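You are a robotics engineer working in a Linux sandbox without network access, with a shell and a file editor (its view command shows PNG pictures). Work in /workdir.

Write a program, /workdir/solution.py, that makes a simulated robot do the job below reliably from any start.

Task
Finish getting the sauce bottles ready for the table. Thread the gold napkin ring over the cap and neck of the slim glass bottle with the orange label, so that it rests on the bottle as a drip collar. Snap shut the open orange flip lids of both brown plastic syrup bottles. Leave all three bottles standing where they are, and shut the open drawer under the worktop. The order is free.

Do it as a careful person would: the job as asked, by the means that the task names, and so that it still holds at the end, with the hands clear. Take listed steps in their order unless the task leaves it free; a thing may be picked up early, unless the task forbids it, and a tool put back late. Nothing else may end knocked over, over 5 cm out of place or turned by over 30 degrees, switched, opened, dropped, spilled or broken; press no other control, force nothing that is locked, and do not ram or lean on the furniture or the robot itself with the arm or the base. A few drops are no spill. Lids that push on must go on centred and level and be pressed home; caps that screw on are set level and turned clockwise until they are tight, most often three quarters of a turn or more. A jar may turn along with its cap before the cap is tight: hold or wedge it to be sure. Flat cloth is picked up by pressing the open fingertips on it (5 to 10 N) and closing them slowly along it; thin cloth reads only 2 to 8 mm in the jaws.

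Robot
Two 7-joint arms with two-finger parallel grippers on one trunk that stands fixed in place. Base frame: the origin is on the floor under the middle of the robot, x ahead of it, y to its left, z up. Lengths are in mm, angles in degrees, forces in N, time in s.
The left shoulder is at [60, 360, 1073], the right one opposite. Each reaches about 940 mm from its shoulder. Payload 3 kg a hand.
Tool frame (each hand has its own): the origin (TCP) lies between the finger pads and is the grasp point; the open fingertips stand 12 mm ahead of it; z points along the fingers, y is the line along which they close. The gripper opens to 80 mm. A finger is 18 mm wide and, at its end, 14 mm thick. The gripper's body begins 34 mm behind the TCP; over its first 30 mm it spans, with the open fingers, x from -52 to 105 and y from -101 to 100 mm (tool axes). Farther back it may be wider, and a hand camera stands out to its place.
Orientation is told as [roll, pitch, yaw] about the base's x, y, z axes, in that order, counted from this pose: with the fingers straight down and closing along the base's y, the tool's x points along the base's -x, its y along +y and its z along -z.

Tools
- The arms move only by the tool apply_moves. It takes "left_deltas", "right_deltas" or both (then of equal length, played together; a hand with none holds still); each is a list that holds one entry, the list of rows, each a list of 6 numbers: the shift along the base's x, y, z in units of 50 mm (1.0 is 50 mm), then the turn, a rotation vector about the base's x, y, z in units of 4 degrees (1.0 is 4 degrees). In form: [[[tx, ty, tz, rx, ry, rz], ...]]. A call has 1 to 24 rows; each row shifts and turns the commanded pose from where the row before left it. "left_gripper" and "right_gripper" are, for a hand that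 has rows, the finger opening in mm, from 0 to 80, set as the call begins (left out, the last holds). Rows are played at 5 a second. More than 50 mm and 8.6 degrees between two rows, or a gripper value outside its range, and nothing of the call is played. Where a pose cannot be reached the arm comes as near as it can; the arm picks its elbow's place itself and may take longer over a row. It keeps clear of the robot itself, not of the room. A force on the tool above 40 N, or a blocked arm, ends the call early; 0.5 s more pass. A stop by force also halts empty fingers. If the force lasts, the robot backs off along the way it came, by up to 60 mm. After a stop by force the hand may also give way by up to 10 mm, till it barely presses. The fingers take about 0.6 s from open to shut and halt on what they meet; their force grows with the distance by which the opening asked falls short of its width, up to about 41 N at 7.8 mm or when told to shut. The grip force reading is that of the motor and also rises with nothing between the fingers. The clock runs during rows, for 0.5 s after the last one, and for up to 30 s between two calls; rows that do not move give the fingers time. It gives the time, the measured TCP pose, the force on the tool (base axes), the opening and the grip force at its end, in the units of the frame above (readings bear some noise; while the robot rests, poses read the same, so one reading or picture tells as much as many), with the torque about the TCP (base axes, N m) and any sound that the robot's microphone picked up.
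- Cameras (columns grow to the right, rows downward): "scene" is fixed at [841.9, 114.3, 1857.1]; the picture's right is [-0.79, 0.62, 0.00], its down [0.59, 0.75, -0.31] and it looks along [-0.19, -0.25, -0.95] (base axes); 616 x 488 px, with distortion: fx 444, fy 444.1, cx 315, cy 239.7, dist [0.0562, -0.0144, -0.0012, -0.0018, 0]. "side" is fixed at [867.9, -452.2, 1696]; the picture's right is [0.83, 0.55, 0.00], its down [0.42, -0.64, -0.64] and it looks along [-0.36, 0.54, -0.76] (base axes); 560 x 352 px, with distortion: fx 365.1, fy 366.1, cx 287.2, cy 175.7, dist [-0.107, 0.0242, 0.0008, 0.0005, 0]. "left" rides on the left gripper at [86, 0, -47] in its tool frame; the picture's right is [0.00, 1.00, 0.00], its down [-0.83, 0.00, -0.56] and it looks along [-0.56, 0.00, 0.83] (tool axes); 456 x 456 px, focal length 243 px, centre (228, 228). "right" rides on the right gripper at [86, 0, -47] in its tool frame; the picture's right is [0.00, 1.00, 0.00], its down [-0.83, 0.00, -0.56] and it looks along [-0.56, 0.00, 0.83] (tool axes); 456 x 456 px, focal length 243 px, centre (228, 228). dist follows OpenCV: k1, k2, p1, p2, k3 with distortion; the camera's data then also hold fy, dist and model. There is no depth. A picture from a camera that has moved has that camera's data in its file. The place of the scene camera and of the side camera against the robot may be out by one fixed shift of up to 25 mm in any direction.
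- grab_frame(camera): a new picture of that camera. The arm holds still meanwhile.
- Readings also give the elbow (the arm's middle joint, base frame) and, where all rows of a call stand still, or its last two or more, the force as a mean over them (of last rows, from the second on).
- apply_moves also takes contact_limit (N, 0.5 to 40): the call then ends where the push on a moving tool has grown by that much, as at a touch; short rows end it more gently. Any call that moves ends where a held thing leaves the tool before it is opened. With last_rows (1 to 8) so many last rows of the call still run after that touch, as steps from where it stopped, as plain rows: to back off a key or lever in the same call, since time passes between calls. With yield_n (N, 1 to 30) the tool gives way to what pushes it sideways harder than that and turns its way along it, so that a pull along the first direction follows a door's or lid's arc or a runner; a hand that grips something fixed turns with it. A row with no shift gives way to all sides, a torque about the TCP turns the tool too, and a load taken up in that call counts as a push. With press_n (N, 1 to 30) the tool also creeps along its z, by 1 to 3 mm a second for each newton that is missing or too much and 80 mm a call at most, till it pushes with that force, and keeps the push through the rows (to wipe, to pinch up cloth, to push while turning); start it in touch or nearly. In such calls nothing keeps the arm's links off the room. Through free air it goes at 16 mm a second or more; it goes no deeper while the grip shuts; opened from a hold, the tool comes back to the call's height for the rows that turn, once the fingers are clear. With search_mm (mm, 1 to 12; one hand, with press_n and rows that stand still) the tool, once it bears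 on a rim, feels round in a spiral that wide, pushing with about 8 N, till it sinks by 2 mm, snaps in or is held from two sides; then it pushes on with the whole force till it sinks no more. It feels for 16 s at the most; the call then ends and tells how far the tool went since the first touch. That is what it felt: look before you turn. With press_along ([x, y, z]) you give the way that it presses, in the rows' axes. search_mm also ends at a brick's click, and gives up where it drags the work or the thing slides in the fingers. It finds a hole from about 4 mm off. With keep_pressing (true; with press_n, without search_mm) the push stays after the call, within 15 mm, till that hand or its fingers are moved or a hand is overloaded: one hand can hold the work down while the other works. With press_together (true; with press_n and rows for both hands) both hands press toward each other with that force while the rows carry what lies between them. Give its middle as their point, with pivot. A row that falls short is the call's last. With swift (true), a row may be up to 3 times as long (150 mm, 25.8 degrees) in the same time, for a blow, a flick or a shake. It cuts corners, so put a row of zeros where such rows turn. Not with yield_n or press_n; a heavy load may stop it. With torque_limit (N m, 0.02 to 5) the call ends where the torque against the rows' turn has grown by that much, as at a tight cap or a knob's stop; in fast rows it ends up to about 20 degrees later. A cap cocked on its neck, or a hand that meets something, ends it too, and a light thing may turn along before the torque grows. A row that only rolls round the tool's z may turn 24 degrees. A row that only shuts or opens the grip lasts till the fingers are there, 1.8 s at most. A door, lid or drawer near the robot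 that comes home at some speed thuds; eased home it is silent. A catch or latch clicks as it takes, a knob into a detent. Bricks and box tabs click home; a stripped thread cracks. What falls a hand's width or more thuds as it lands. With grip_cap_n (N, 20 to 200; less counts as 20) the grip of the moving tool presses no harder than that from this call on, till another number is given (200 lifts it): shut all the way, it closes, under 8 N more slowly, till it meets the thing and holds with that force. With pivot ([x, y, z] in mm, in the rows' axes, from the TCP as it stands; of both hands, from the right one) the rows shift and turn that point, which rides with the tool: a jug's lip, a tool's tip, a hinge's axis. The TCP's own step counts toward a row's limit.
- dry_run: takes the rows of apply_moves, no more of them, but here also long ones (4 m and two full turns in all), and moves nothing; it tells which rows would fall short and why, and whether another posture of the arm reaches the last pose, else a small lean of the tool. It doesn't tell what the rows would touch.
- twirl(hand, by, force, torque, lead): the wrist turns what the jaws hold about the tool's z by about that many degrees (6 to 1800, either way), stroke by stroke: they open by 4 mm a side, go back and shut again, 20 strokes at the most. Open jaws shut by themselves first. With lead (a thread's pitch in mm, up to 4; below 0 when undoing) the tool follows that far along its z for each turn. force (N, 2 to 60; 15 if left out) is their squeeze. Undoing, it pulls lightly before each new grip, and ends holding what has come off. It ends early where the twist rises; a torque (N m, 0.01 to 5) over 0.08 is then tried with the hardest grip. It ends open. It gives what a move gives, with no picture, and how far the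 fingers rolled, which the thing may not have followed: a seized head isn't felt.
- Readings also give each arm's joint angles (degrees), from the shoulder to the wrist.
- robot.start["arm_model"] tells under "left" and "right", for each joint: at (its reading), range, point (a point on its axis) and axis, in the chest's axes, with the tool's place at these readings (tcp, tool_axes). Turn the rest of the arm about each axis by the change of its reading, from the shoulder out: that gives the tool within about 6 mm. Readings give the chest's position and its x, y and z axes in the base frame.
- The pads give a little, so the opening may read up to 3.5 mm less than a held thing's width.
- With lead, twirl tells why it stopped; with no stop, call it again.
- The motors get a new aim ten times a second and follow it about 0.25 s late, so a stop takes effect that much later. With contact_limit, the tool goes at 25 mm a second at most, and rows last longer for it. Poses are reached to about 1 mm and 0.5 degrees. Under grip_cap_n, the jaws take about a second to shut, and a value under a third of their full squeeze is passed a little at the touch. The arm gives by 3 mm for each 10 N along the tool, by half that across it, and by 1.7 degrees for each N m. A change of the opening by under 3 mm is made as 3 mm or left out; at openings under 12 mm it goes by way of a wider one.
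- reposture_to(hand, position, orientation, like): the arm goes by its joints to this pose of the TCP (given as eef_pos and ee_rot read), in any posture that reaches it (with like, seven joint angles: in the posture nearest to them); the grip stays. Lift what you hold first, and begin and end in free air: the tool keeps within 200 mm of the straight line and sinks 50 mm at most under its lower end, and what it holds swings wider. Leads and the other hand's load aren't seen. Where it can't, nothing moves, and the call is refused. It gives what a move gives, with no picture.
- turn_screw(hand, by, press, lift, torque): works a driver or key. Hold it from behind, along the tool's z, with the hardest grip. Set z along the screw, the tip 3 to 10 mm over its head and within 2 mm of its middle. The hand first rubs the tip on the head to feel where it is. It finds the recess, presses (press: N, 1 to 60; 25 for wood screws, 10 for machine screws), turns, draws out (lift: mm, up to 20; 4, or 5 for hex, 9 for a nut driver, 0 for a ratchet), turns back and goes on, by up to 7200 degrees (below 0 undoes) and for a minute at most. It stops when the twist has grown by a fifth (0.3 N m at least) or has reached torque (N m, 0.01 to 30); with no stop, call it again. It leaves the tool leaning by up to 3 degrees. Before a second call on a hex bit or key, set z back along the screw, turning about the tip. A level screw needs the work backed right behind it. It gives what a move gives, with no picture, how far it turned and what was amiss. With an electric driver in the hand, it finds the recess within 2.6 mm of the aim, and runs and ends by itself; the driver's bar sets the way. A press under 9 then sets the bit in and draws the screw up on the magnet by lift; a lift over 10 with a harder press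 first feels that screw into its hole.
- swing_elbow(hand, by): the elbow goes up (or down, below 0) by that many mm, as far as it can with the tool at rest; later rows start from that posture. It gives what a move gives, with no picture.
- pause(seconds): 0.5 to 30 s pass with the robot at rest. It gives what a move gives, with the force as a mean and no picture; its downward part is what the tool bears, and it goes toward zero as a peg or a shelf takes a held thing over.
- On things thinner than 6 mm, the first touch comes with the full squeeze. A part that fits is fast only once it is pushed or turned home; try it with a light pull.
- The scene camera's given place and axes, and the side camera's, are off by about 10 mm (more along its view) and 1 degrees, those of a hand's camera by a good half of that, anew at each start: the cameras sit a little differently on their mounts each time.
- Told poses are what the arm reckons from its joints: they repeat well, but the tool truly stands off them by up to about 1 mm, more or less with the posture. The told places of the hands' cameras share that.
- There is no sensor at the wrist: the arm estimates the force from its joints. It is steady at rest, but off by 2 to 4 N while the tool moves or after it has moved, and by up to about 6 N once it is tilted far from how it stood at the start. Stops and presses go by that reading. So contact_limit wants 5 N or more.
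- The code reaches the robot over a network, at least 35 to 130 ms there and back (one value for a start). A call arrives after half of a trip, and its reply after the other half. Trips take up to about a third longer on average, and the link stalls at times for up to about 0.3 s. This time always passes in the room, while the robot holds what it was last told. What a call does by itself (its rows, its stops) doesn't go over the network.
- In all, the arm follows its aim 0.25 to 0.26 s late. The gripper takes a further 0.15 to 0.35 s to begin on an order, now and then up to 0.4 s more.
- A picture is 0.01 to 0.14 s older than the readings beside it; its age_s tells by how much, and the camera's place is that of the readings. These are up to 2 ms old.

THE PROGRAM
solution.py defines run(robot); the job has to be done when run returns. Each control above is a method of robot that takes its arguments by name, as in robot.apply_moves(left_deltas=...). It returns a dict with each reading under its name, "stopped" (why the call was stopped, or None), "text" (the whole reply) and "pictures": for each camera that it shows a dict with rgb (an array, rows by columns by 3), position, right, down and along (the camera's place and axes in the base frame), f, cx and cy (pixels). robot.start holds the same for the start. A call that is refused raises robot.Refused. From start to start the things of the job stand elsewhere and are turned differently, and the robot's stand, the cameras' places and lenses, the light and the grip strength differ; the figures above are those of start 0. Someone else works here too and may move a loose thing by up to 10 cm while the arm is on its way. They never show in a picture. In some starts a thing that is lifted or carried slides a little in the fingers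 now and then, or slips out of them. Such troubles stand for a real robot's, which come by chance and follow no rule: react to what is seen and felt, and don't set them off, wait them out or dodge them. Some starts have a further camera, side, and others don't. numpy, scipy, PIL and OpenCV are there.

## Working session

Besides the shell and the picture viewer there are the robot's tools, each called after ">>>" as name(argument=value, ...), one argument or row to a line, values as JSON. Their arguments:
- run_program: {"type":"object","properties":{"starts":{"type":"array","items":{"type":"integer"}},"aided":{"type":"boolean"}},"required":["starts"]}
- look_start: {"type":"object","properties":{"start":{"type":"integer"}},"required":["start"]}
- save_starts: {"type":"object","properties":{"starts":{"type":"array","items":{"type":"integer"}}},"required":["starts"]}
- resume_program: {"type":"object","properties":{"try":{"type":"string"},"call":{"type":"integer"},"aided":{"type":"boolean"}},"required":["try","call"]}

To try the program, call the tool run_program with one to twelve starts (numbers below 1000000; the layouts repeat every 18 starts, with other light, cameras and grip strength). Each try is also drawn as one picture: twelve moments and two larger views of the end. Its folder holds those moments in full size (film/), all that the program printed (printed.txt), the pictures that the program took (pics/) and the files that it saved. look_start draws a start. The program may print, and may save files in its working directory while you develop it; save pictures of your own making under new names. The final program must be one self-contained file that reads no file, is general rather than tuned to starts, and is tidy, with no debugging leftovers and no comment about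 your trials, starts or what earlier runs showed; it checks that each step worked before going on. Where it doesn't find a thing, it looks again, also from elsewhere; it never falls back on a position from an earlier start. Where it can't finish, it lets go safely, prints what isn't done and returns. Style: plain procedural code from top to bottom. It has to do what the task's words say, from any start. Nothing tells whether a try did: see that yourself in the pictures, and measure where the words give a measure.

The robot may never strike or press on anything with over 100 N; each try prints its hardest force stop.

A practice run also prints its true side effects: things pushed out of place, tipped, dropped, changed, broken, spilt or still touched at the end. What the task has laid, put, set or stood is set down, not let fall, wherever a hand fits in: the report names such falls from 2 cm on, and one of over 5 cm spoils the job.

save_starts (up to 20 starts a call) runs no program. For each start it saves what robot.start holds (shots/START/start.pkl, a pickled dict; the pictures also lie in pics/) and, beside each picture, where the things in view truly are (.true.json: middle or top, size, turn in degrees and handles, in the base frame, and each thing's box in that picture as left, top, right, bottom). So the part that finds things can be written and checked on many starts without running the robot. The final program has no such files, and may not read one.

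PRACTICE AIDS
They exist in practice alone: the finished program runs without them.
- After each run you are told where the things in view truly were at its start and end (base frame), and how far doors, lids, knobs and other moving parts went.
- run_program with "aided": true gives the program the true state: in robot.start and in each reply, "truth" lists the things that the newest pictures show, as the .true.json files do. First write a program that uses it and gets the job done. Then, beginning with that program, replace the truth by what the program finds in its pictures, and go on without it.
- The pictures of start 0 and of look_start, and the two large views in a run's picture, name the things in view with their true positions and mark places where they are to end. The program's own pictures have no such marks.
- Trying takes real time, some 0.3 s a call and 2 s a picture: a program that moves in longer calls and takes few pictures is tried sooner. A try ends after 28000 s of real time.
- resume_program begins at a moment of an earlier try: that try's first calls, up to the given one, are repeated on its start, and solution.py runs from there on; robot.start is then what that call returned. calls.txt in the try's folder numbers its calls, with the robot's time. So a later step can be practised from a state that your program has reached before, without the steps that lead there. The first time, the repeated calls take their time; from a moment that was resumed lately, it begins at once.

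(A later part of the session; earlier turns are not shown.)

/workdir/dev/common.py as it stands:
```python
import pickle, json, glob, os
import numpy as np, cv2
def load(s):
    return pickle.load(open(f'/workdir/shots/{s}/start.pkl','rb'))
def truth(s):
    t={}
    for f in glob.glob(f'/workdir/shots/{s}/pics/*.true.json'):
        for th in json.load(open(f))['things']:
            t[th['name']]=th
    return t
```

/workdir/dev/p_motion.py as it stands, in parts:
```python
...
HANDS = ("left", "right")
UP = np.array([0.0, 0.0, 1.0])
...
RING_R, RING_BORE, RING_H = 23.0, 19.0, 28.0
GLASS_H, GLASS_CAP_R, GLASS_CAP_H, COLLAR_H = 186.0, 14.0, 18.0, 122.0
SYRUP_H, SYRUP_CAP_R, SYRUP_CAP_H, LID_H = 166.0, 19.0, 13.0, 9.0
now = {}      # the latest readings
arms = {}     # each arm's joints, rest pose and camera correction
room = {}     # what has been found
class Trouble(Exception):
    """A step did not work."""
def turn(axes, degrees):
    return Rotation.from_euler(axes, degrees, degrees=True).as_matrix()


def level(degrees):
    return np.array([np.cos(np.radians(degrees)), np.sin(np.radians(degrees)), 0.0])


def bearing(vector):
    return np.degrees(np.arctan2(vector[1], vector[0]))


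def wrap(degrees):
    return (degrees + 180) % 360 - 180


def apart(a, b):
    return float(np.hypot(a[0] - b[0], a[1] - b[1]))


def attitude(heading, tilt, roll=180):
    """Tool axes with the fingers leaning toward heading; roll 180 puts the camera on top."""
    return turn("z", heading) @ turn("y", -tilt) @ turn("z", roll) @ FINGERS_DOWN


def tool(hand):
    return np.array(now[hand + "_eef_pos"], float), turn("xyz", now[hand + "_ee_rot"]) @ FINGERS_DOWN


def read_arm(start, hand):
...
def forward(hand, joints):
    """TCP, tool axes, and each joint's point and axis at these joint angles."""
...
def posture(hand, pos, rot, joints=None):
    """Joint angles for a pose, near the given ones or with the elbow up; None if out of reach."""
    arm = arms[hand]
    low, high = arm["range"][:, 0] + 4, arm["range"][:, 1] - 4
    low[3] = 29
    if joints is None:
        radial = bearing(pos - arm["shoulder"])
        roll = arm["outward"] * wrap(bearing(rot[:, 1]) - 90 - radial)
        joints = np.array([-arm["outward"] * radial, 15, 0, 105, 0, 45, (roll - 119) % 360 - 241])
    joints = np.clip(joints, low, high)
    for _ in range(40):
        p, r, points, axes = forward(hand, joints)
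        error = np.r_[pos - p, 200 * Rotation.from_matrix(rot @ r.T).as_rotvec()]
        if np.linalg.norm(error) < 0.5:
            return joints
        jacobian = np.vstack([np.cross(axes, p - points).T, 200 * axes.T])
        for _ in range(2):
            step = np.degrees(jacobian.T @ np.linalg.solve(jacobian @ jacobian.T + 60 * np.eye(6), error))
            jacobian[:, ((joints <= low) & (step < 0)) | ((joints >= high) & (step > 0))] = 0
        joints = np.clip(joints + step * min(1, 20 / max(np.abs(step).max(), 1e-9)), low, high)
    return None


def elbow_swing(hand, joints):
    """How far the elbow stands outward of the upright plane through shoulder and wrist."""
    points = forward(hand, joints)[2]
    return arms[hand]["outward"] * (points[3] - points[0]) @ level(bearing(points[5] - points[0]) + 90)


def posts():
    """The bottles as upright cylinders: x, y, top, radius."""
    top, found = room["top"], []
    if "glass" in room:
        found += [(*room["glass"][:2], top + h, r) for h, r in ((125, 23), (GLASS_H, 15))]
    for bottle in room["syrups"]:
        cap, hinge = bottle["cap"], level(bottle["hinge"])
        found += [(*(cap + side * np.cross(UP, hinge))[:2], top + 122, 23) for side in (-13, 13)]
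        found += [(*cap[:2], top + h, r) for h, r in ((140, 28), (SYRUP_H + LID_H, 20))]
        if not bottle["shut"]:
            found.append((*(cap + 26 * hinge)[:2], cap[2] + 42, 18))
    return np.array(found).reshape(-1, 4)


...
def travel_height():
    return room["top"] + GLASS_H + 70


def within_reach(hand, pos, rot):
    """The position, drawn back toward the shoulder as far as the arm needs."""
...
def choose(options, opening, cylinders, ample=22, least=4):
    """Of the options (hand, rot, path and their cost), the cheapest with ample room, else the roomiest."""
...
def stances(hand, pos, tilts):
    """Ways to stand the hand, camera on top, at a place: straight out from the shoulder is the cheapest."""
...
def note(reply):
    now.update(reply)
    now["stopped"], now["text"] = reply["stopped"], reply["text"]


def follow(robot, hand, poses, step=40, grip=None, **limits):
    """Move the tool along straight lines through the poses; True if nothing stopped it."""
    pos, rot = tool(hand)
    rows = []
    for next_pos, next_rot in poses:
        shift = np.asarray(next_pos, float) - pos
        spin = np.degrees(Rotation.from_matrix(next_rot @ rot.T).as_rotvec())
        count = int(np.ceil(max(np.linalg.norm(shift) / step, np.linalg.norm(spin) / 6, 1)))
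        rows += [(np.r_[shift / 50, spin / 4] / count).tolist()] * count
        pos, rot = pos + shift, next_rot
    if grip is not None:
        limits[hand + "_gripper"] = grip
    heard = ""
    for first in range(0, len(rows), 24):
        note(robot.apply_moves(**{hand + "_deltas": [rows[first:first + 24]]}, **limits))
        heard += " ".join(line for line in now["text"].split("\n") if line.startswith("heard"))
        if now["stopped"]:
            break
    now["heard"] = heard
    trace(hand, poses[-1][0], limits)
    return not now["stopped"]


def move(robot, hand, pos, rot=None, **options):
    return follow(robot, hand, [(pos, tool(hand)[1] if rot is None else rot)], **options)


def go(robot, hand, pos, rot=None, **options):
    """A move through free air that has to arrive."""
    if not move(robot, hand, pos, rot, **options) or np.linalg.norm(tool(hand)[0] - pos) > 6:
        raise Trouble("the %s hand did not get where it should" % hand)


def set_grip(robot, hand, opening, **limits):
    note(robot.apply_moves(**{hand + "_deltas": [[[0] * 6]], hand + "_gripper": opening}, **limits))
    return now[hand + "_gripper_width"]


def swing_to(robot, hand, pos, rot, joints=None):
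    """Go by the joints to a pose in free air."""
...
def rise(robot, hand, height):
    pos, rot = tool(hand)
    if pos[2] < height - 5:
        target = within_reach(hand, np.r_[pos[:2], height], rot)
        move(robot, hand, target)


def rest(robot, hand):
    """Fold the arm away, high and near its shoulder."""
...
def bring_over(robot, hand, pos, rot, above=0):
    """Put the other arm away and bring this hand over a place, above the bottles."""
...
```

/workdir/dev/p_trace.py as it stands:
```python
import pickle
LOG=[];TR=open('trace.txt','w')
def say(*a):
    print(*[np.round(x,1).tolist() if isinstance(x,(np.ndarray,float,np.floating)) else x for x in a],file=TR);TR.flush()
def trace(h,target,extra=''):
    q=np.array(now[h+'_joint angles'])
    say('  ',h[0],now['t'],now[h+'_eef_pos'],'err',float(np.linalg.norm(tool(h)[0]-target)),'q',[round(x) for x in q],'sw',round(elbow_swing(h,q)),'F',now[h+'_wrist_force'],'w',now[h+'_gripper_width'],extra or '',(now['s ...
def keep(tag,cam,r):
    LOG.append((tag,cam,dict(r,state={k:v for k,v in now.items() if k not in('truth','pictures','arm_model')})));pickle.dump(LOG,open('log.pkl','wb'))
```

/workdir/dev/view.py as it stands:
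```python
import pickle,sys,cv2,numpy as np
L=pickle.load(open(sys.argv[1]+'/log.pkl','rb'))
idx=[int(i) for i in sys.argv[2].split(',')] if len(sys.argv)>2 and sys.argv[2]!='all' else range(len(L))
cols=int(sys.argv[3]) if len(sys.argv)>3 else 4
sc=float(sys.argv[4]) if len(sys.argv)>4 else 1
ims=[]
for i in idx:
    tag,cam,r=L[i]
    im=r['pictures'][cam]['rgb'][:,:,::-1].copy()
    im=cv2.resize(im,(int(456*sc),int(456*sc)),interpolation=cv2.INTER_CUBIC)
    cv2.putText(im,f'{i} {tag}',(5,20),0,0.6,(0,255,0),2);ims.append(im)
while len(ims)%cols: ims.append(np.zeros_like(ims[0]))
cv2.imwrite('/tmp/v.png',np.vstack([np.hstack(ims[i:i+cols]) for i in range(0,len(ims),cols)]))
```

```bash
cd /workdir; cat runs/009_start11/trace.txt; python3 dev/view.py runs/009_start11 0,1,2,3,4,6,7,8 4 0.8; grep -n "" runs/008_start11/calls.txt | sed -n 15,32p | cut -c1-220
```

```text
56 [-1.7, -0.9, 2.2] [([745.0, 429.0, 1094.0], 110.0, None), ([725.0, 449.0, 993.0], None, 0)]
50 [-0.2, -1.6, 0.9] [([740.0, 433.0, 1095.0], 116.1, None), ([722.0, 452.0, 994.0], None, 3)]
46 [-1.9, -2.0, 0.4] [([737.0, 436.0, 1096.0], 117.2, None), ([721.0, 453.0, 994.0], None, 4)]
42 [-2.1, -2.0, 1.9] [([734.0, 440.0, 1096.0], 123.0, None), ([718.0, 455.0, 994.0], None, 6)]
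38 [-1.9, -1.2, 0.8] [([730.0, 443.0, 1096.0], 126.4, None), ([717.0, 457.0, 995.0], None, 8)]
34 [-1.6, -2.6, 0.4] [([729.0, 446.0, 1096.0], 126.4, None), ([716.0, 458.0, 995.0], None, 9)]
30 [-1.6, -1.3, 0.7] [([725.0, 449.0, 1096.0], 132.1, None), ([714.0, 460.0, 995.0], None, 11)]
24 [-1.4, -2.0, 1.1] [([721.0, 453.0, 1096.0], 134.2, None), ([712.0, 462.0, 995.0], None, 13)]
18 [-2.3, -2.8, 1.3] [([709.0, 465.0, 1096.0], 135.8, None), ([706.0, 468.0, 995.0], None, 18)]
15:15 20.7 s grab_frame
16:16 22.1 s apply_moves
17:17 24.8 s apply_moves
18:18 28.1 s reposture_to
19:19 33.1 s reposture_to
20:20 34.5 s apply_moves
21:21 35.2 s apply_moves
22:22 35.3 s grab_frame
23:23 36.5 s apply_moves
24:24 36.5 s grab_frame
25:25 38.0 s apply_moves
26:26 40.2 s apply_moves
27:27 44.0 s apply_moves
28:28 47.7 s apply_moves
29:29 48.5 s apply_moves
30:30 49.3 s apply_moves
31:31 50.7 s apply_moves
32:32 50.8 s grab_frame
```

View /tmp/v.png

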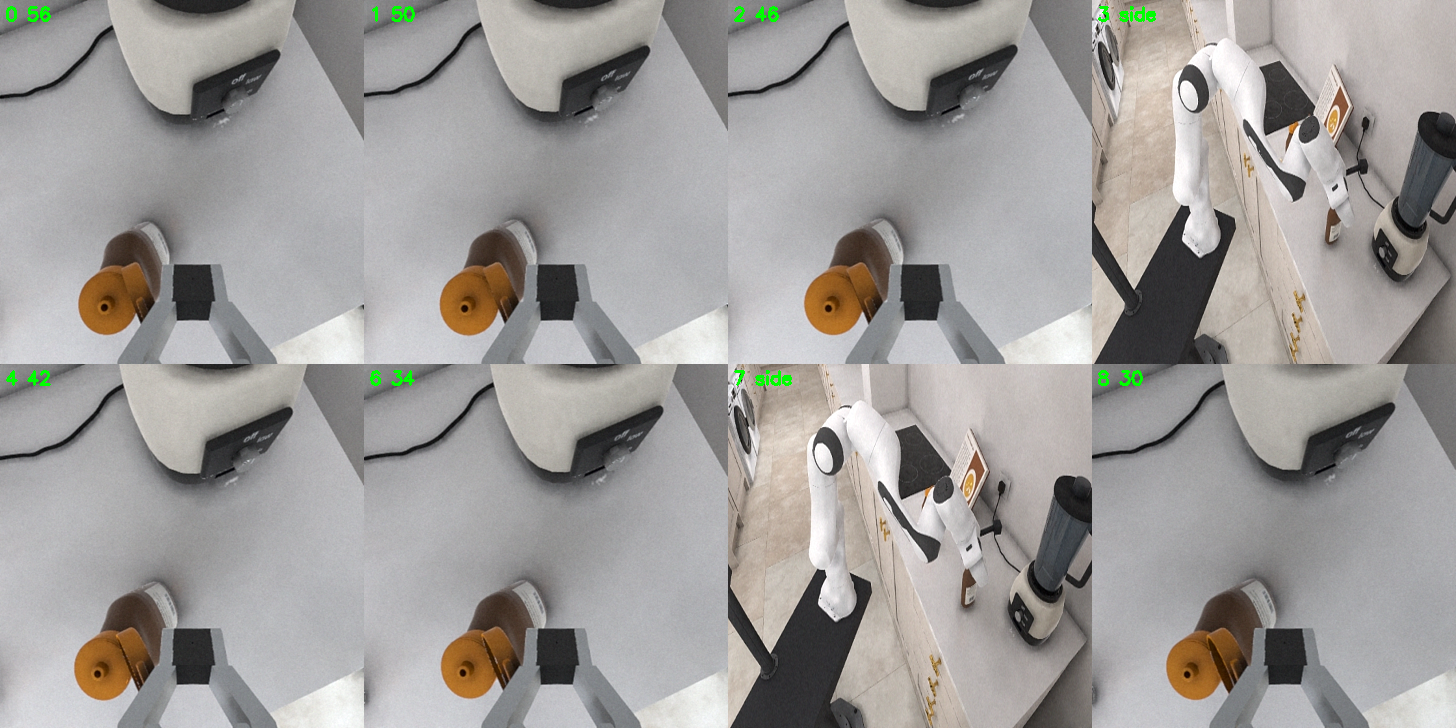

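```bash
cd /workdir/dev; cat > e8.py <<'EOF'
def run(robot):
    note(robot.start);hand='left'
    cap=np.array([724.6,449.4,1076]);h=level(-45);p,R=tool(hand);e=R@np.array([-9,0,12])
    def step(t,**k): note(robot.apply_moves(left_deltas=[[(np.r_[t-e-tool(hand)[0],0,0,0]/50).tolist()]],**k))
    def st(tag):
        r=robot.grab_frame(camera='left');keep(str(tag),'left',r)
        say(tag,now['left_wrist_force'],[(t['centre'],t.get('now'),t.get('tilt')) for t in r['truth'] if 'maple' in t['name'] and t['centre'][0]>560],[l for l in now['text'].split('\n') if l.startswith('heard')])
    step(cap+72*h+10*UP)
    for u,z in ((64,14),(58,17),(52,20),(46,23),(40,26),(30,31),(20,29),(10,26),(0,22),(-7,18)):
        step(cap+u*h+z*UP,contact_limit=10);st((u,z))
    y=R[:,1]*np.sign(R[:,1]@h);E=cap-17*h+10*y
    step(E+17*UP);st('over')
    for k in range(12):
        note(robot.apply_moves(left_deltas=[[[0,0,-1/50,0,0,0]]*2]));st(('press',k,round(tool(hand)[0][2]+e[2]-cap[2],1)))
        if 'click' in now['text'] or now['stopped']: break
EOF
cat p_motion.py p_trace.py e8.py > ../solution.py
```

```text
(no output)
```

>>> resume_program(
  try="008_start11",
  call=26,
  aided=true,
)

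```text
start 11: the program ran to its end; ended at 59 s after 37 calls; force stops 0; side effects: syrup bottle lid is still touched; picture: runs/010_start11/film.png
truly, at the start (base frame, mm): napkin ring middle [384.0, 670.0, 924.0], turned -134.0 degrees; tangy sauce bottle middle [511.0, 639.0, 1001.0], turned 31.0 degrees; top end drawer middle [680.0, 315.0, 796.0], slid to 140.0 (shut 0.0, open 420.0); maple flavour bottle flip lid middle [469.0, 690.0, 1094.0], turned to 110.0 degrees (shut 0.0, open 150.0); second maple flavour bottle flip lid middle [745.0, 429.0, 1094.0], turned to 110.0 degrees (shut 0.0, open 150.0); lid middle [511.0, 639.0, 1087.0], turned 31.0 degrees; maple flavour bottle middle [449.0, 711.0, 993.0], turned -135.0 degrees; maple flavour bottle middle [725.0, 449.0, 993.0], turned -135.0 degrees
truly, at the end (base frame, mm): napkin ring middle [384.0, 670.0, 924.0], turned -134.0 degrees; tangy sauce bottle middle [511.0, 639.0, 1001.0], turned 31.0 degrees; top end drawer middle [779.0, 414.0, 796.0], slid to -0.0 (shut 0.0, open 420.0); maple flavour bottle flip lid middle [469.0, 690.0, 1094.0], turned to 110.0 degrees (shut 0.0, open 150.0); second maple flavour bottle flip lid middle [725.0, 449.0, 1081.0], turned to 0.3 degrees (shut 0.0, open 150.0); maple flavour bottle middle [725.0, 449.0, 993.0], turned -135.0 degrees; blender speed dial middle [936.0, 412.0, 985.0], turned to 0.0 degrees (shut 0.0, open 120.0); lid middle [511.0, 639.0, 1087.0], turned 31.0 degrees; blender jug middle [1033.0, 473.0, 1190.0], turned -45.0 degrees; blender base middle [1015.0, 491.0, 994.0], turned -45.0 degrees; blender lid middle [1015.0, 491.0, 1339.0], turned -45.0 degrees; maple flavour bottle middle [449.0, 711.0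, 993.0], turned -135.0 degrees; blender base cord middle [890.0, 767.0, 929.0]
truly, parts that move: top end drawer slides from 0 (shut) to 420 (open) mm: 140 at the start, -0 to 140 on the way, -0 at the end; maple flavour bottle flip lid turns from 0 (shut) to 150 (open) degrees: 110 at the start, 110 to 110 on the way, 110 at the end; second maple flavour bottle flip lid turns from 0 (shut) to 150 (open) degrees: 110 at the start, 0.3 to 110 on the way, 0.3 at the end; blender speed dial turns from 0 (shut) to 120 (open) degrees: 0 at the start, 0 to 0 on the way, 0 at the end
```

```bash
cd /workdir; cat runs/010_start11/trace.txt
```

```text
(64, 14) [-2.6, -1.2, 1.2] [([745.0, 429.0, 1094.0], 110.0, None), ([725.0, 449.0, 993.0], None, 0)] []
(58, 17) [-1.4, -2.1, 0.1] [([744.0, 430.0, 1095.0], 105.3, None), ([725.0, 449.0, 993.0], None, 0)] []
(52, 20) [-1.7, -1.6, 0.6] [([742.0, 432.0, 1096.0], 95.0, None), ([725.0, 449.0, 993.0], None, 0)] []
(46, 23) [-2.1, -2.4, -0.1] [([740.0, 433.0, 1097.0], 89.3, None), ([725.0, 449.0, 993.0], None, 0)] []
(40, 26) [-2.0, -2.0, -0.6] [([739.0, 435.0, 1097.0], 82.6, None), ([725.0, 449.0, 993.0], None, 0)] []
(30, 31) [-2.6, -1.3, -0.3] [([736.0, 438.0, 1097.0], 72.2, None), ([725.0, 449.0, 993.0], None, 0)] []
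(20, 29) [-0.9, -2.7, 0.8] [([731.0, 442.0, 1095.0], 51.2, None), ([725.0, 449.0, 993.0], None, 0)] []
(10, 26) [-1.8, -2.5, 0.8] [([728.0, 445.0, 1091.0], 35.3, None), ([725.0, 449.0, 993.0], None, 0)] []
(0, 22) [-1.8, -2.1, 0.7] [([726.0, 448.0, 1087.0], 20.2, None), ([725.0, 449.0, 993.0], None, 0)] []
(-7, 18) [-0.9, -1.2, 2.0] [([725.0, 449.0, 1085.0], 11.9, None), ([725.0, 449.0, 993.0], None, 0)] []
over [-0.9, 1.3, 0.3] [([725.0, 449.0, 1085.0], 11.7, None), ([725.0, 449.0, 993.0], None, 0)] []
('press', 0, np.float64(15.1)) [-2.8, -0.6, 0.1] [([725.0, 449.0, 1083.0], 8.1, None), ([725.0, 449.0, 993.0], None, 0)] []
('press', 1, np.float64(13.4)) [-2.5, 0.2, 1.9] [([725.0, 449.0, 1083.0], 5.4, None), ([725.0, 449.0, 993.0], None, 0)] []
('press', 2, np.float64(12.7)) [-2.6, -0.2, 4.9] [([725.0, 449.0, 1082.0], 4.8, None), ([725.0, 449.0, 993.0], None, 0)] []
('press', 3, np.float64(12.3)) [-2.3, 0.2, 7.0] [([725.0, 449.0, 1082.0], 4.5, None), ([725.0, 449.0, 993.0], None, 0)] []
('press', 4, np.float64(11.7)) [-2.6, 0.6, 10.1] [([725.0, 449.0, 1082.0], 4.1, None), ([725.0, 449.0, 993.0], None, 0)] []
('press', 5, np.float64(11.4)) [-2.7, 1.1, 13.4] [([725.0, 449.0, 1082.0], 3.6, None), ([725.0, 449.0, 993.0], None, 0)] []
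('press', 6, np.float64(10.1)) [-3.8, 0.7, 13.8] [([725.0, 449.0, 1081.0], 0.3, None), ([725.0, 449.0, 993.0], None, 0)] ['heard: click']
```

```bash
cd /workdir/dev; cat plan0.py | head -40; python3 - <<'EOF'
from common import *
exec(open('p_motion.py').read())
for s in range(18):
    st=load(s);T=truth(s)
    a={h:read_arm(st,h) for h in HANDS}
    print(s,[round(a[h]['facing']) for h in HANDS],[np.round(st[h+'_eef_pos']).astype(int).tolist() for h in HANDS],np.round(st['right_ee_rot']),T['top end drawer']['handles'][0],[np.round(T[n]['pivot'][:2]).astype(int).tolist() for n in T if 'flip' in n], list(st['pictures']))
EOF
```

```text
from kin import *
from common import *
def unit(deg): return np.array([np.cos(np.radians(deg)),np.sin(np.radians(deg)),0])
def bearing(v): return np.degrees(np.arctan2(v[1],v[0]))
def wrap(a): return (a+180)%360-180
def hand_balls(opening):
    b=[(0,s*(opening/2+o),z,r) for s in(-1,1) for o,z,r in((7,3,13),(14,-18,16))]
    b+=[(0,y,z,34) for y in(-72,-36,0,36,72) for z in(-62,-95)]
    b+=[(86,0,-62,30),(55,0,-85,25),(0,-60,-130,42),(0,60,-130,42)]+[(0,0,z,50) for z in(-130,-190,-245)]
    return np.array(b,float)
def balls(a,q,opening):
    p,R,P,A=fk(a,q);hb=hand_balls(opening)
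    w,e=P[5],P[3]
    arm=[np.r_[w,58],np.r_[w+75*A[5],58]]+[np.r_[w+(e-w)*t+s*A[5],r] for t,s,r in((.2,75,55),(.4,55,55),(.6,0,65),(.8,0,70),(1,0,90))]
    return np.c_[hb[:,:3]@R.T+p,hb[:,3]],np.array(arm)
def clearance(a,q,opening,posts,top):
    hb,ab=balls(a,q,opening);B=np.vstack([hb,ab])
    c=(ab[:,2]-ab[:,3]).min()-top
    for x,y,z,r in posts:
        d=np.hypot(np.maximum(np.hypot(B[:,0]-x,B[:,1]-y)-r,0),np.maximum(B[:,2]-z,0))-B[:,3]
        c=min(c,d.min())
    return c
def seed(a,h,p):
    s=-1 if h=='left' else 1
    return np.array([s*bearing(p-a['pt'][0]),15,0,110,0,20,-180.])
def layout(s):
    t=truth(s);g=np.array(t['tangy sauce bottle']['centre']);c=np.array(t['napkin ring']['centre'])
    inward=-np.array(t['top end drawer']['axis']);inward/=np.linalg.norm(inward);left=np.cross([0,0,1],inward)
    syr=[np.array(t[n+'maple flavour bottle flip lid']['pivot'])+19*left for n in('','second ')]
    return g,c,syr,inward,np.array(t['top end drawer']['handles'][0])
if __name__=='__main__':
  for s in range(18):
    st=load(s);g,c,syr,inward,hd=layout(s)
    posts=[(g[0],g[1],1025,23),(g[0],g[1],1096,15)]+[(p[0],p[1],1088,33) for p in syr]
    for h in('left','right'):
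        a=arm_of(st,h);dg=np.linalg.norm((g-a['pt'][0])[:2])
        if dg>945: continue
        line=''
        for d in range(-60,76,10) if h=='left' else range(60,-76,-10):
            R=aim(bearing(c-a['pt'][0])+d,45);p=c+[0,0,5]
0 [-11, 17] [[612, 248, 1290], [506, -222, 1332]] [0. 0. 0.] [478.0, -258.0, 812.0] [[820, 166], [830, -214]] ['scene', 'right', 'left', 'side']
1 [-30, 7] [[468, 129, 1307], [613, -296, 1260]] [ 0.  0. -0.] [478.0, -258.0, 812.0] [[820, 166], [830, -214]] ['scene', 'right', 'left', 'side']
2 [21, 42] [[360, 474, 1336], [521, 52, 1254]] [-0.  0.  0.] [485.0, 191.0, 812.0] [[427, 733], [703, 471]] ['scene', 'right', 'left', 'side']
3 [-21, 21] [[491, 195, 1356], [485, -198, 1284]] [0. 0. 0.] [478.0, -208.0, 812.0] [[820, 216], [830, -164]] ['scene', 'right', 'left', 'side']
4 [-18, 2] [[541, 208, 1337], [542, -341, 1353]] [0. 0. 0.] [478.0, -307.0, 812.0] [[820, 116], [830, -264]] ['scene', 'right', 'left', 'side']
5 [17, 51] [[300, 432, 1330], [405, 62, 1328]] [0. 0. 0.] [520.0, 156.0, 812.0] [[462, 697], [738, 436]] ['scene', 'right', 'left', 'side']
6 [-22, 12] [[562, 154, 1281], [488, -270, 1322]] [0. 0. 0.] [478.0, -308.0, 812.0] [[820, 116], [830, -264]] ['scene', 'right', 'left', 'side']
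7 [-14, 4] [[591, 230, 1300], [615, -325, 1304]] [-0. -0. -0.] [478.0, -258.0, 812.0] [[820, 166], [830, -214]] ['scene', 'right', 'left', 'side']
8 [-12, 8] [[564, 251, 1294], [562, -289, 1300]] [0. 0. 0.] [478.0, -208.0, 812.0] [[820, 216], [830, -164]] ['scene', 'right', 'left', 'side']
9 [-24, 11] [[517, 155, 1288], [561, -265, 1330]] [0. 0. 0.] [528.0, -307.0, 812.0] [[870, 116], [880, -264]] ['scene', 'right', 'left', 'side']
10 [-14, 22] [[505, 252, 1293], [439, -207, 1306]] [ 0. -0.  0.] [478.0, -258.0, 812.0] [[820, 166], [830, -214]] ['scene', 'right', 'left', 'side']
11 [15, 46] [[449, 463, 1293], [480, 73, 1271]] [0. 0. 0.] [520.0, 156.0, 812.0] [[462, 697], [738, 436]] ['scene', 'right', 'left', 'side']
12 [-24, 7] [[448, 185, 1310], [550, -296, 1268]] [ 0.  0. -0.] [528.0, -208.0, 812.0] [[870, 216], [880, -164]] ['scene', 'right', 'left', 'side']
13 [6, 51] [[356, 393, 1255], [405, 70, 1275]] [0. 0. 0.] [520.0, 156.0, 812.0] [[462, 697], [738, 436]] ['scene', 'right', 'left', 'side']
14 [-25, 19] [[506, 156, 1352], [486, -210, 1316]] [0. 0. 0.] [478.0, -257.0, 812.0] [[820, 166], [830, -214]] ['scene', 'right', 'left', 'side']
15 [-2, 20] [[583, 343, 1335], [559, -176, 1294]] [-0.  0. -0.] [478.0, -158.0, 812.0] [[820, 266], [830, -114]] ['scene', 'right', 'left', 'side']
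16 [-14, 6] [[534, 240, 1321], [626, -296, 1283]] [ 0.  0. -0.] [478.0, -258.0, 812.0] [[820, 166], [830, -214]] ['scene', 'right', 'left', 'side']
17 [-19, 15] [[618, 171, 1268], [501, -243, 1275]] [-0.  0.  0.] [478.0, -258.0, 812.0] [[820, 166], [830, -214]] ['scene', 'right', 'left', 'side']
```

```bash
cd /workdir/dev; python3 - <<'EOF'
s=open('p_motion.py').read()
old=s[s.index("    for _ in range(40):\n        p, r, points"):s.index("def elbow_swing")]
new='''    miss = np.inf
    for count in range(60):
        p, r, points, axes = forward(hand, joints)
        error = np.r_[pos - p, 200 * Rotation.from_matrix(rot @ r.T).as_rotvec()]
        before, miss = miss, np.linalg.norm(error)
        if miss < 0.5:
            return joints
        if count > 10 and abs(before - miss) < 0.01 * miss:
            break
        jacobian = np.vstack([np.cross(axes, p - points).T, 200 * axes.T])
        damping = (1 + min(8 * miss, 200)) * np.eye(6)
        for _ in range(2):
            step = np.degrees(jacobian.T @ np.linalg.solve(jacobian @ jacobian.T + damping, error))
            jacobian[:, ((joints <= low) & (step < 0)) | ((joints >= high) & (step > 0))] = 0
        joints = np.clip(joints + step * min(1, 20 / max(np.abs(step).max(), 1e-9)), low, high)
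    return None


'''
open('p_motion.py','w').write(s.replace(old,new))
EOF
python3 - <<'EOF'
from common import *
import time
exec(open('p_motion.py').read())
st=load(3)
for h in HANDS: arms[h]=read_arm(st,h)
print(arms['right']['range'])
sh=arms['right']['shoulder']
for tilt in (45,50,55,58,60):
  for sw in (-6,0,6):
    R=attitude(21-sw,tilt);t=time.time();ok=[d for d in range(900,950,2) if posture('right',np.r_[(sh+d*level(21))[:2],1119],R) is not None]
    print(tilt,sw,max(ok),len(ok),round((time.time()-t)/25*1000,1),'ms',posture('right',np.r_[(sh+max(ok)*level(21))[:2],1119],R).round())
EOF
```

```text
[[-164.  164.]
 [ -99.   99.]
 [-164.  164.]
 [   6.  174.]
 [-164.  164.]
 [ -33.  179.]
 [-209.  119.]]
45 -6 914 8 1.8 ms [  20.   60.    2.   35.    5.   40. -189.]
45 0 916 9 1.6 ms [  21.   63.    0.   30.   -0.   42. -180.]
45 6 914 8 1.7 ms [  22.   60.   -2.   35.   -5.   40. -171.]
50 -6 924 13 1.7 ms [  19.   62.    3.   34.    5.   34. -190.]
50 0 926 14 1.3 ms [  21.   65.    0.   29.   -0.   36. -180.]
50 6 924 13 1.7 ms [  23.   62.   -3.   34.   -5.   34. -170.]
55 -6 932 17 1.2 ms [  19.   65.    4.   33.    6.   28. -192.]
55 0 932 17 1.2 ms [  21.   63.    0.   35.   -0.   26. -180.]
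55 6 932 17 1.2 ms [  23.   65.   -4.   32.   -6.   28. -168.]
58 -6 936 19 1.1 ms [  19.   66.    5.   31.    6.   25. -192.]
58 0 936 19 1.1 ms [  21.   65.    0.   33.   -0.   24. -180.]
58 6 936 19 1.1 ms [  23.   66.   -5.   31.   -6.   25. -168.]
60 -6 938 20 1.1 ms [  19.   67.    6.   32.    6.   22. -193.]
60 0 938 20 1.1 ms [  21.   66.    0.   33.   -0.   21. -180.]
60 6 938 20 1.2 ms [  23.   67.   -5.   32.   -6.   22. -167.]
```

```bash
cd /workdir/dev; python3 - <<'EOF'
s=open('p_motion.py').read()
# things are dicts with "pos"
s=s.replace('''        found += [(*room["glass"][:2], top + h, r) for h, r in ((125, 23), (GLASS_H, 15))]''','''        found += [(*room["glass"]["pos"][:2], top + h, r) for h, r in ((125, 23), (GLASS_H, 15))]''')
s=s.replace('cap, hinge = bottle["cap"], level(bottle["hinge"])','cap, hinge = bottle["pos"], level(bottle["hinge"])')
s=s.replace('''        if not bottle["shut"]:
            found.append''','''        if bottle["lid"] > 20:
            found.append''')
s=s.replace('''def posts():
    """The bottles as upright cylinders: x, y, top, radius."""
    top, found = room["top"], []
    if "glass" in room:''','''def posts(without=None):
    """The bottles as upright cylinders: x, y, top, radius."""
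    top, found = room["top"], []
    if room["glass"] is not without:''')
s=s.replace('''    for bottle in room["syrups"]:
        cap, hinge''','''    for bottle in room["syrups"]:
        if bottle is without:
            continue
        cap, hinge''')
s=s.replace('''    now["stopped"], now["text"] = reply["stopped"], reply["text"]
''','''    now["stopped"] = reply["stopped"]
    now["clicked"] = any(line.startswith("heard") and "click" in line for line in reply["text"].split("\\n"))
''')
s=s.replace('''    heard = ""
''','''    clicked = False
''').replace('''        heard += " ".join(line for line in now["text"].split("\\n") if line.startswith("heard"))
''','''        clicked |= now["clicked"]
''').replace('now["heard"] = heard','now["clicked"] = clicked')
old=s[s.index('def go(robot'):s.index('def set_grip')]
s=s.replace(old,'''def go(robot, hand, pos, rot=None, **options):
    """A move through free air that has to arrive."""
    for _ in range(2):
        if not move(robot, hand, pos, rot, **options):
            raise Trouble("the %s hand met something on its way" % hand)
        if np.linalg.norm(tool(hand)[0] - pos) < 2.5:
            return
    if np.linalg.norm(tool(hand)[0] - pos) > 6:
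        raise Trouble("the %s hand fell short of its aim" % hand)


''')
open('p_motion.py','w').write(s)
EOF
cat > p_task.py <<'EOF'


def close_in(robot, thing, planner, see):
    """Bring a hand down toward a thing in stages, looking at each; plan anew if it is not as it was thought."""
    for _ in range(6):
        plan, planned = planner(thing), dict(thing)
        hand, rot = plan["hand"], plan["rot"]
        bring_over(robot, hand, thing["pos"] + plan["views"][0][0], rot)
        for offset, opening in plan["views"]:
            go(robot, hand, within_reach(hand, thing["pos"] + offset, rot), rot, step=25, grip=opening)
            see(robot, hand, thing)
            turned = abs(wrap(thing.get("hinge", 0) - planned.get("hinge", 0)))
            if apart(thing["pos"], planned["pos"]) > 8 or turned > 15:
                break
        else:
            return plan
    raise Trouble("it does not stay where it was seen")


def pushing_pose(hand, point):
    """A pose with the face of the shut fingers at the point, leaning as far as the arm allows."""
    for tilt in range(35, -1, -5):
        rot = attitude(room["inward"], tilt, 0)
        pos = point - rot @ np.array([-9, 0, 6])
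        joints = posture(hand, pos, rot)
        if joints is not None and joints[3] < 156 and joints[5] > -20:
            return pos, rot
    return pos, rot


def shut_drawer(robot):
    handle = room["handle"]
    hand = min(HANDS, key=lambda h: abs(wrap(bearing(handle["pos"] - arms[h]["shoulder"]) - room["inward"])))
    bring_over(robot, hand, handle["pos"] - 30 * level(room["inward"]), attitude(room["inward"], 0, 0))
    see_handle(robot, hand, handle)
    for back, side, above in ((30, 40, 200), (30, -30, 130)):
        offset = -back * level(room["inward"]) + side * level(room["inward"] + 90) + above * UP
        go(robot, hand, handle["pos"] + offset, attitude(room["inward"], 0, 0), grip=80)
        see_handle(robot, hand, handle)
    inward, first = level(room["inward"]), handle["pos"]
    pos, rot = pushing_pose(hand, first - 30 * inward)
    go(robot, hand, pos + 50 * UP, rot, grip=0)
    go(robot, hand, pos, rot, step=15, contact_limit=12)
    travel = -30
    for limit in (15, 24, 32):
        before = travel
        poses = [pushing_pose(hand, first + d * inward) for d in np.arange(travel + 20, 420, 20)]
        follow(robot, hand, poses, step=10 if limit == 15 else 3, contact_limit=limit)
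        pos, rot = tool(hand)
        travel = (pos + rot @ np.array([-9, 0, 6]) - first) @ inward
        home = now["clicked"] or (limit == 32 and travel - before < 4)
        if home:
            break
    go(robot, hand, pos - 50 * inward, rot)
    go(robot, hand, pos - 90 * inward + 110 * UP, attitude(room["inward"], 15, 0), grip=80)
    handle["pos"] = first + travel * inward
    see_handle(robot, hand, handle)
    if not home or travel < 10 or (handle["pos"] - first) @ inward < travel - 10:
        raise Trouble("it did not go home")


def lowest_edge(rot):
    """From the TCP to the middle of the fingertips' lowest edge."""
    return rot @ np.array([-9 * np.sign(rot[2, 0]), 0, 12])


def sweep_path(bottle, rot):
    """TCP offsets from the cap for folding the lid over: the fingers rise with the lid's tip, so it cannot jam."""
    hinge = level(bottle["hinge"])
    across = rot[:, 1] * np.sign(rot[:, 1] @ hinge)
    points = []
    for angle, beside, below in ((max(bottle["lid"], 110) + 12, 25, 11), (90, 19, 8), (55, 26, 4)):
        angle = np.radians(angle)
        points.append((SYRUP_CAP_R - 40 * np.cos(angle) + beside) * hinge + (40 * np.sin(angle) - below) * UP)
    points += [23 * UP, 9 * across - 16 * hinge + 18 * UP]
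    return [point - lowest_edge(rot) for point in points]


def plan_lid(bottle):
    cap, hinge, options = bottle["pos"], level(bottle["hinge"]), []
    for hand in HANDS:
        for option in stances(hand, cap, (40, 30, 50, 20)):
            path = sweep_path(bottle, option["rot"])
            option["path"] = [cap + offset for offset in path + [path[-1] - 9 * UP]]
            option["cost"] += 150 * (1 - abs(option["rot"][:, 1] @ hinge)) + apart(cap, arms[hand]["shoulder"]) / 10
            option["cost"] += 4 * option["tilt"] * max(0, level(option["heading"]) @ hinge - 0.3)
            options.append(option)
    plan = choose(options, 0, posts(without=bottle))
    if plan is None:
        raise Trouble("no hand can get at it")
    back, start = level(plan["heading"]), sweep_path(bottle, plan["rot"])[0]
    plan["views"] = [(-45 * back - 35 * hinge + 100 * UP, 80), (-45 * back + 40 * hinge + 75 * UP, 80),
                     (start + 8 * hinge + 25 * UP, 0)]
    say('lid plan', plan["hand"], plan["heading"], plan["tilt"], plan["gap"], plan["joints"])
    return plan


def press_down(robot, hand):
    """Press in small steps till it clicks or bears the firmest push that is wanted, then ease off."""
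    free, depth = now[hand + "_wrist_force"][2], 0
    while depth < 54:
        note(robot.apply_moves(**{hand + "_deltas": [[[0, 0, -1.5 / 50, 0, 0, 0]] * 2]}))
        depth += 3
        if now["clicked"] or now["stopped"] or now[hand + "_wrist_force"][2] - free > 33:
            break
    clicked = now["clicked"]
    say('pressed', depth, clicked, now[hand + "_wrist_force"], now[hand + "_eef_pos"], now["stopped"])
    note(robot.apply_moves(**{hand + "_deltas": [[[0, 0, (depth + 12) / 300, 0, 0, 0]] * 6]}))
    return clicked


def shut_lid(robot, bottle):
    for _ in range(3):
        plan = close_in(robot, bottle, plan_lid, see_syrup)
        hand, rot = plan["hand"], plan["rot"]
        path = [bottle["pos"] + offset for offset in sweep_path(bottle, rot)]
        go(robot, hand, path[0], rot, step=8, contact_limit=9)
        clicked = follow(robot, hand, [(pos, rot) for pos in path[1:]], step=4, contact_limit=12)
        clicked = clicked and press_down(robot, hand)
        rise(robot, hand, bottle["pos"][2] + 65)
        view = bottle["pos"] - 45 * level(plan["heading"]) + 75 * UP
        go(robot, hand, within_reach(hand, view, rot), rot, grip=80)
        see_syrup(robot, hand, bottle)
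        if clicked and bottle["lid"] < 20:
            return
    raise Trouble("it did not snap shut")


def plan_threading(hand, tilts, held):
    """A stance for lowering the ring, whose middle is at held in tool axes, over the glass bottle."""
    cap, options = room["glass"]["pos"], []
    for option in stances(hand, cap, tilts):
        heights = (RING_H / 2 + 6, -20, COLLAR_H - GLASS_H)
        option["path"] = [cap + height * UP - option["rot"] @ held for height in heights]
        options.append(option)
    return choose(options, 62, posts(without=room["glass"]))


def plan_pick(ring):
    options = []
    for hand in HANDS:
        for tilt, ahead, above in ((45, 2, 5), (40, 2, 5), (50, 3, 5), (55, 5, 6), (58, 8, 8)):
            grasp = np.array([-ahead, 0, above])
            threading = plan_threading(hand, (tilt, tilt + 3), -attitude(0, tilt).T @ grasp)
            for option in stances(hand, ring["pos"], (tilt,)) if threading else ():
                option["grasp"] = turn("z", option["heading"]) @ grasp
                option["path"] = [ring["pos"] + option["grasp"] + height * UP for height in (190, 90, 0)]
                option["cost"] += 2 * abs(tilt - 45) + threading["cost"] + 8 * max(0, 15 - threading["gap"])
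                option["cost"] += max(0, apart(room["glass"]["pos"], arms[hand]["shoulder"]) - 850) / 2
                options.append(option)
    plan = choose(options, 66, posts())
    if plan is None:
        raise Trouble("no hand can get at the ring and the bottle")
    plan["views"] = [(plan["grasp"] + height * UP, 80) for height in (240, 110, 40)]
    say('pick plan', plan["hand"], plan["heading"], plan["tilt"], plan["gap"], plan["joints"])
    return plan


def holds_ring(hand):
    return abs(now[hand + "_gripper_width"] - 2 * RING_R + 1) < 4


def pick_ring(robot):
    ring = room["ring"]
    plan = close_in(robot, ring, plan_pick, see_ring)
    hand, rot = plan["hand"], plan["rot"]
    set_grip(robot, hand, 66)
    move(robot, hand, ring["pos"] + plan["grasp"], rot, step=5, contact_limit=8)
    see_ring(robot, hand, ring)
    set_grip(robot, hand, 0)
    say('grip', now[hand + "_gripper_width"], now[hand + "_gripper_force"])
    return plan if holds_ring(hand) else None


def thread_ring(robot):
    glass = room["glass"]
    for _ in range(4):
        plan = pick_ring(robot)
        hand, tilt = plan["hand"], plan["tilt"]
        held = see_held_ring(robot, hand)
        threading = plan_threading(hand, (tilt, tilt + 3), held)
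        say('thread plan', threading["heading"], threading["tilt"], threading["gap"], threading["joints"])
        pos, rot = tool(hand)
        stand = threading["path"][0] - 45 * level(threading["heading"]) + 16 * UP
        way = [(pos + 40 * UP, rot), (pos + 110 * UP, rot), (within_reach(hand, np.r_[pos[:2], stand[2]], rot), rot), (stand, threading["rot"])]
        for pos, rot in way:
            ok = move(robot, hand, pos, rot, step=20)
            held = see_held_ring(robot, hand)
            if not ok or not holds_ring(hand):
                break
        else:
            see_glass(robot, hand, glass)
            go(robot, hand, glass["pos"] + (RING_H / 2 + 6) * UP - rot @ held, rot, step=10)
            held = see_held_ring(robot, hand)
            move(robot, hand, glass["pos"] + (COLLAR_H - GLASS_H + 1) * UP - rot @ held, rot, step=4, contact_limit=7)
            see_held_ring(robot, hand)
            set_grip(robot, hand, 62)
            go(robot, hand, tool(hand)[0] - 60 * rot[:, 2], rot, step=12)
            go(robot, hand, within_reach(hand, glass["pos"] - 50 * level(threading["heading"]) + 50 * UP, rot), rot, grip=80)
            see_ring(robot, hand, room["ring"])
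            return
        print("LOST", now["t"], now[hand + "_eef_pos"])
        robot.pause(seconds=3)
        rise(robot, hand, travel_height())
        set_grip(robot, hand, 80)
        see_ring(robot, hand, room["ring"])
        see_ring(robot, "scene", room["ring"])
        if abs(room["ring"]["pos"][2] - room["top"] - 14) > 3:
            raise Trouble("ring is not upright")


def run(robot):
    note(robot.start)
    for hand in HANDS:
        arms[hand] = read_arm(robot.start, hand)
    survey(robot)
    steps = [("the drawer", shut_drawer, ())]
    steps += [("a syrup bottle's lid", shut_lid, (bottle,)) for bottle in sorted(room["syrups"], key=lambda b: b["pos"][1])]
    steps += [("the napkin ring", thread_ring, ())]
    for name, step, arguments in steps:
        try:
            step(robot, *arguments)
        except (Trouble, robot.Refused) as trouble:
            print("Not done: %s (%s)" % (name, trouble))
    for hand in HANDS:
        rest(robot, hand)
EOF
cat > p_truth.py <<'EOF'
def snap(robot,cam,tag):
    r=robot.grab_frame(camera=cam);keep(tag,cam,r);return r['truth']
def syrup_truth(T):
    out=[]
    for t in T:
        if 'flip lid' in t['name']:
            left=level(room['inward0']+90)
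            out.append(dict(pos=np.array(t['pivot'])+19*left-UP,hinge=bearing(-left),lid=t['now']))
    return out
def survey(robot):
    T={t['name']:t for t in robot.start['truth']}
    for c in robot.start['pictures']: keep('start',c,dict(pictures={c:robot.start['pictures'][c]},truth=robot.start['truth']))
    inward=-np.array(T['top end drawer']['axis'])
    room.update(top=910,inward=bearing(inward),inward0=bearing(inward),glass=dict(pos=np.r_[T['tangy sauce bottle']['centre'][:2],1096]),
        ring=dict(pos=np.array(T['napkin ring']['centre'])),handle=dict(pos=np.array(T['top end drawer']['handles'][0])))
    room['syrups']=syrup_truth(robot.start['truth'])
def see_handle(robot,hand,thing):
    for t in snap(robot,hand,'handle'):
        if t['name']=='top end drawer': thing['pos']=np.array(t['handles'][0]);say('  > drawer',t['now'])
def see_syrup(robot,hand,thing):
    for b in syrup_truth(snap(robot,hand,'syrup')):
        if apart(b['pos'],thing['pos'])<130: thing.update(b);say('  > syrup',b['pos'],b['lid'])
def see_ring(robot,hand,thing):
    for t in snap(robot,hand,'ring'):
        if t['name']=='napkin ring': thing['pos']=np.array(t['centre']);say('  > ring',t['centre'],t.get('tilt'))
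def see_glass(robot,hand,thing):
    for t in snap(robot,hand,'glass'):
        if t['name']=='tangy sauce bottle': thing['pos']=np.r_[t['centre'][:2],1096];say('  > glass',t['centre'],t.get('tilt'))
def see_held_ring(robot,hand):
    for t in snap(robot,hand,'held'):
        if t['name']=='napkin ring':
            p,R=tool(hand);off=R.T@(np.array(t['centre'])-p);say('  > held',off,t.get('tilt'),now[hand+'_gripper_width']);return off
EOF
cat p_motion.py p_trace.py p_truth.py p_task.py > ../solution.py
cat > t_plan.py <<'EOF'
from common import *
import time,os
os.chdir('/tmp')
exec(open('/workdir/solution.py').read())
def say(*a): print('    ',*[np.round(x).astype(int).tolist() if isinstance(x,(np.ndarray,float,np.floating)) else x for x in a])
def keep(*a): pass
class R: pass
for s in range(18):
    r=R();r.start=load(s);r.start['truth']=list(truth(s).values());note(r.start)
    for h in HANDS: arms[h]=read_arm(r.start,h)
    survey(r);t=time.time();print(s)
    hand=min(HANDS, key=lambda h: abs(wrap(bearing(room['handle']["pos"] - arms[h]["shoulder"]) - room["inward"])))
    if s in(0,2,4,9,15): print('   ',hand,[round(np.degrees(np.arccos(-pushing_pose(hand,room['handle']['pos']+d*level(room['inward']))[1][2,2]))) for d in range(-30,171,20)])
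    for b in room['syrups']:
        try: plan_lid(b)
        except Trouble as e: print(e)
    for b in room['syrups']: b['lid']=0
    try: plan_pick(room['ring'])
    except Trouble as e: print(e)
    if time.time()-t>1.5: print('time',time.time()-t)
EOF
python3 t_plan.py
```

```text
0
    right [0, 0, 10, 15, 25, 25, 25, 25, 30, 30, 30]
     lid plan left -7 40 55 [15, 24, -3, 97, -8, 20, -168]
     lid plan right 6 40 125 [16, 26, -4, 93, -8, 21, -167]
     pick plan left -3 45 30 [28, 32, -25, 119, -26, -15, -143]
1
     lid plan left -7 40 48 [15, 24, -3, 97, -8, 20, -168]
     lid plan right 6 40 170 [16, 26, -4, 93, -8, 21, -167]
     pick plan left -20 45 46 [33, 44, -9, 94, -11, -2, -161]
2
    right [35, 35, 35, 35, 35, 35, 35, 35, 35, 35, 35]
     lid plan left 54 40 144 [-44, -17, -7, 149, -23, 9, -156]
     lid plan left 33 40 36 [-1, 2, -11, 125, -40, 20, -125]
     pick plan left 58 58 115 [-53, -8, 31, 156, -123, 33, -27]
3
     lid plan left -3 40 166 [11, 23, -3, 99, -8, 19, -168]
     lid plan right 10 40 127 [19, 29, -4, 89, -7, 22, -167]
no hand can get at the ring and the bottle
4
    right [0, 0, 5, 10, 20, 25, 25, 25, 25, 30, 30]
     lid plan left -10 40 22 [18, 26, -2, 93, -8, 21, -168]
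     lid plan right 2 40 230 [13, 25, -4, 96, -8, 20, -167]
     pick plan left -31 45 45 [45, 42, -10, 98, -12, -4, -159]
5
     lid plan left 48 40 101 [-38, -18, -7, 149, -23, 9, -156]
     lid plan left 30 40 59 [4, 6, -12, 119, -37, 21, -127]
     pick plan left 60 40 4 [-28, 13, -3, 130, -87, 17, -70]
6
     lid plan left -10 40 57 [18, 26, -2, 93, -8, 21, -168]
     lid plan right 3 40 176 [13, 25, -4, 96, -8, 20, -167]
     pick plan left -21 50 23 [-14, 43, 27, 105, 2, -12, -205]
7
     lid plan left -7 40 68 [15, 24, -3, 97, -8, 20, -168]
     lid plan right 6 40 210 [16, 26, -4, 93, -8, 21, -167]
     pick plan left -28 40 66 [39, 40, -7, 98, -10, 2, -163]
8
     lid plan left -3 40 189 [11, 23, -3, 99, -8, 19, -168]
     lid plan right 10 40 68 [19, 29, -4, 89, -7, 23, -167]
no hand can get at the ring and the bottle
9
    right [10, 15, 25, 25, 25, 25, 30, 30, 30, 30, 35]
     lid plan left -10 40 75 [16, 36, -2, 78, -6, 27, -169]
     lid plan right 2 40 61 [12, 34, -4, 81, -6, 26, -168]
     pick plan right 20 45 44 [35, 38, -13, 105, -14, -8, -156]
10
     lid plan left -7 40 49 [15, 24, -3, 97, -8, 20, -168]
     lid plan right 6 40 146 [16, 26, -4, 93, -8, 21, -167]
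     pick plan right 38 45 34 [46, 63, -5, 59, -7, 14, -166]
11
     lid plan left 48 40 6 [-38, -18, -7, 149, -23, 9, -156]
     lid plan left 30 40 156 [4, 6, -12, 119, -37, 21, -127]
     pick plan left 74 58 16 [-69, -9, 32, 157, -123, 33, -27]
12
     lid plan left -3 40 77 [10, 32, -2, 84, -7, 24, -169]
     lid plan right 9 40 43 [18, 39, -3, 73, -5, 29, -169]
     pick plan left -12 45 42 [32, 34, -18, 113, -19, -12, -151]
13
     lid plan left 48 40 111 [-38, -18, -7, 149, -23, 9, -156]
     lid plan left 30 40 30 [4, 6, -12, 119, -37, 21, -127]
     pick plan left 26 45 41 [-119, -26, 107, 157, -15, -29, -138]
14
     lid plan left -7 40 55 [15, 24, -3, 97, -8, 20, -168]
     lid plan right 6 40 160 [16, 26, -4, 93, -7, 21, -167]
     pick plan left -38 45 47 [49, 50, -7, 83, -9, 3, -163]
15
    right [35, 30, 25, 25, 25, 30, 30, 30, 30, 35, 35]
     lid plan left 0 40 41 [8, 22, -3, 100, -8, 18, -168]
     lid plan right 13 40 110 [23, 32, -4, 84, -6, 24, -168]
     pick plan left 0 45 51 [54, 37, -60, 129, -51, -29, -110]
16
     lid plan left -7 40 97 [15, 24, -3, 97, -8, 20, -168]
     lid plan right 6 40 91 [16, 26, -4, 93, -7, 21, -167]
     pick plan right 30 45 37 [41, 47, -8, 89, -10, 0, -162]
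17
     lid plan left -7 40 127 [15, 24, -3, 97, -8, 20, -168]
     lid plan right 6 40 69 [16, 26, -4, 93, -7, 21, -167]
     pick plan left -23 45 27 [45, 33, -21, 116, -22, -14, -148]
```

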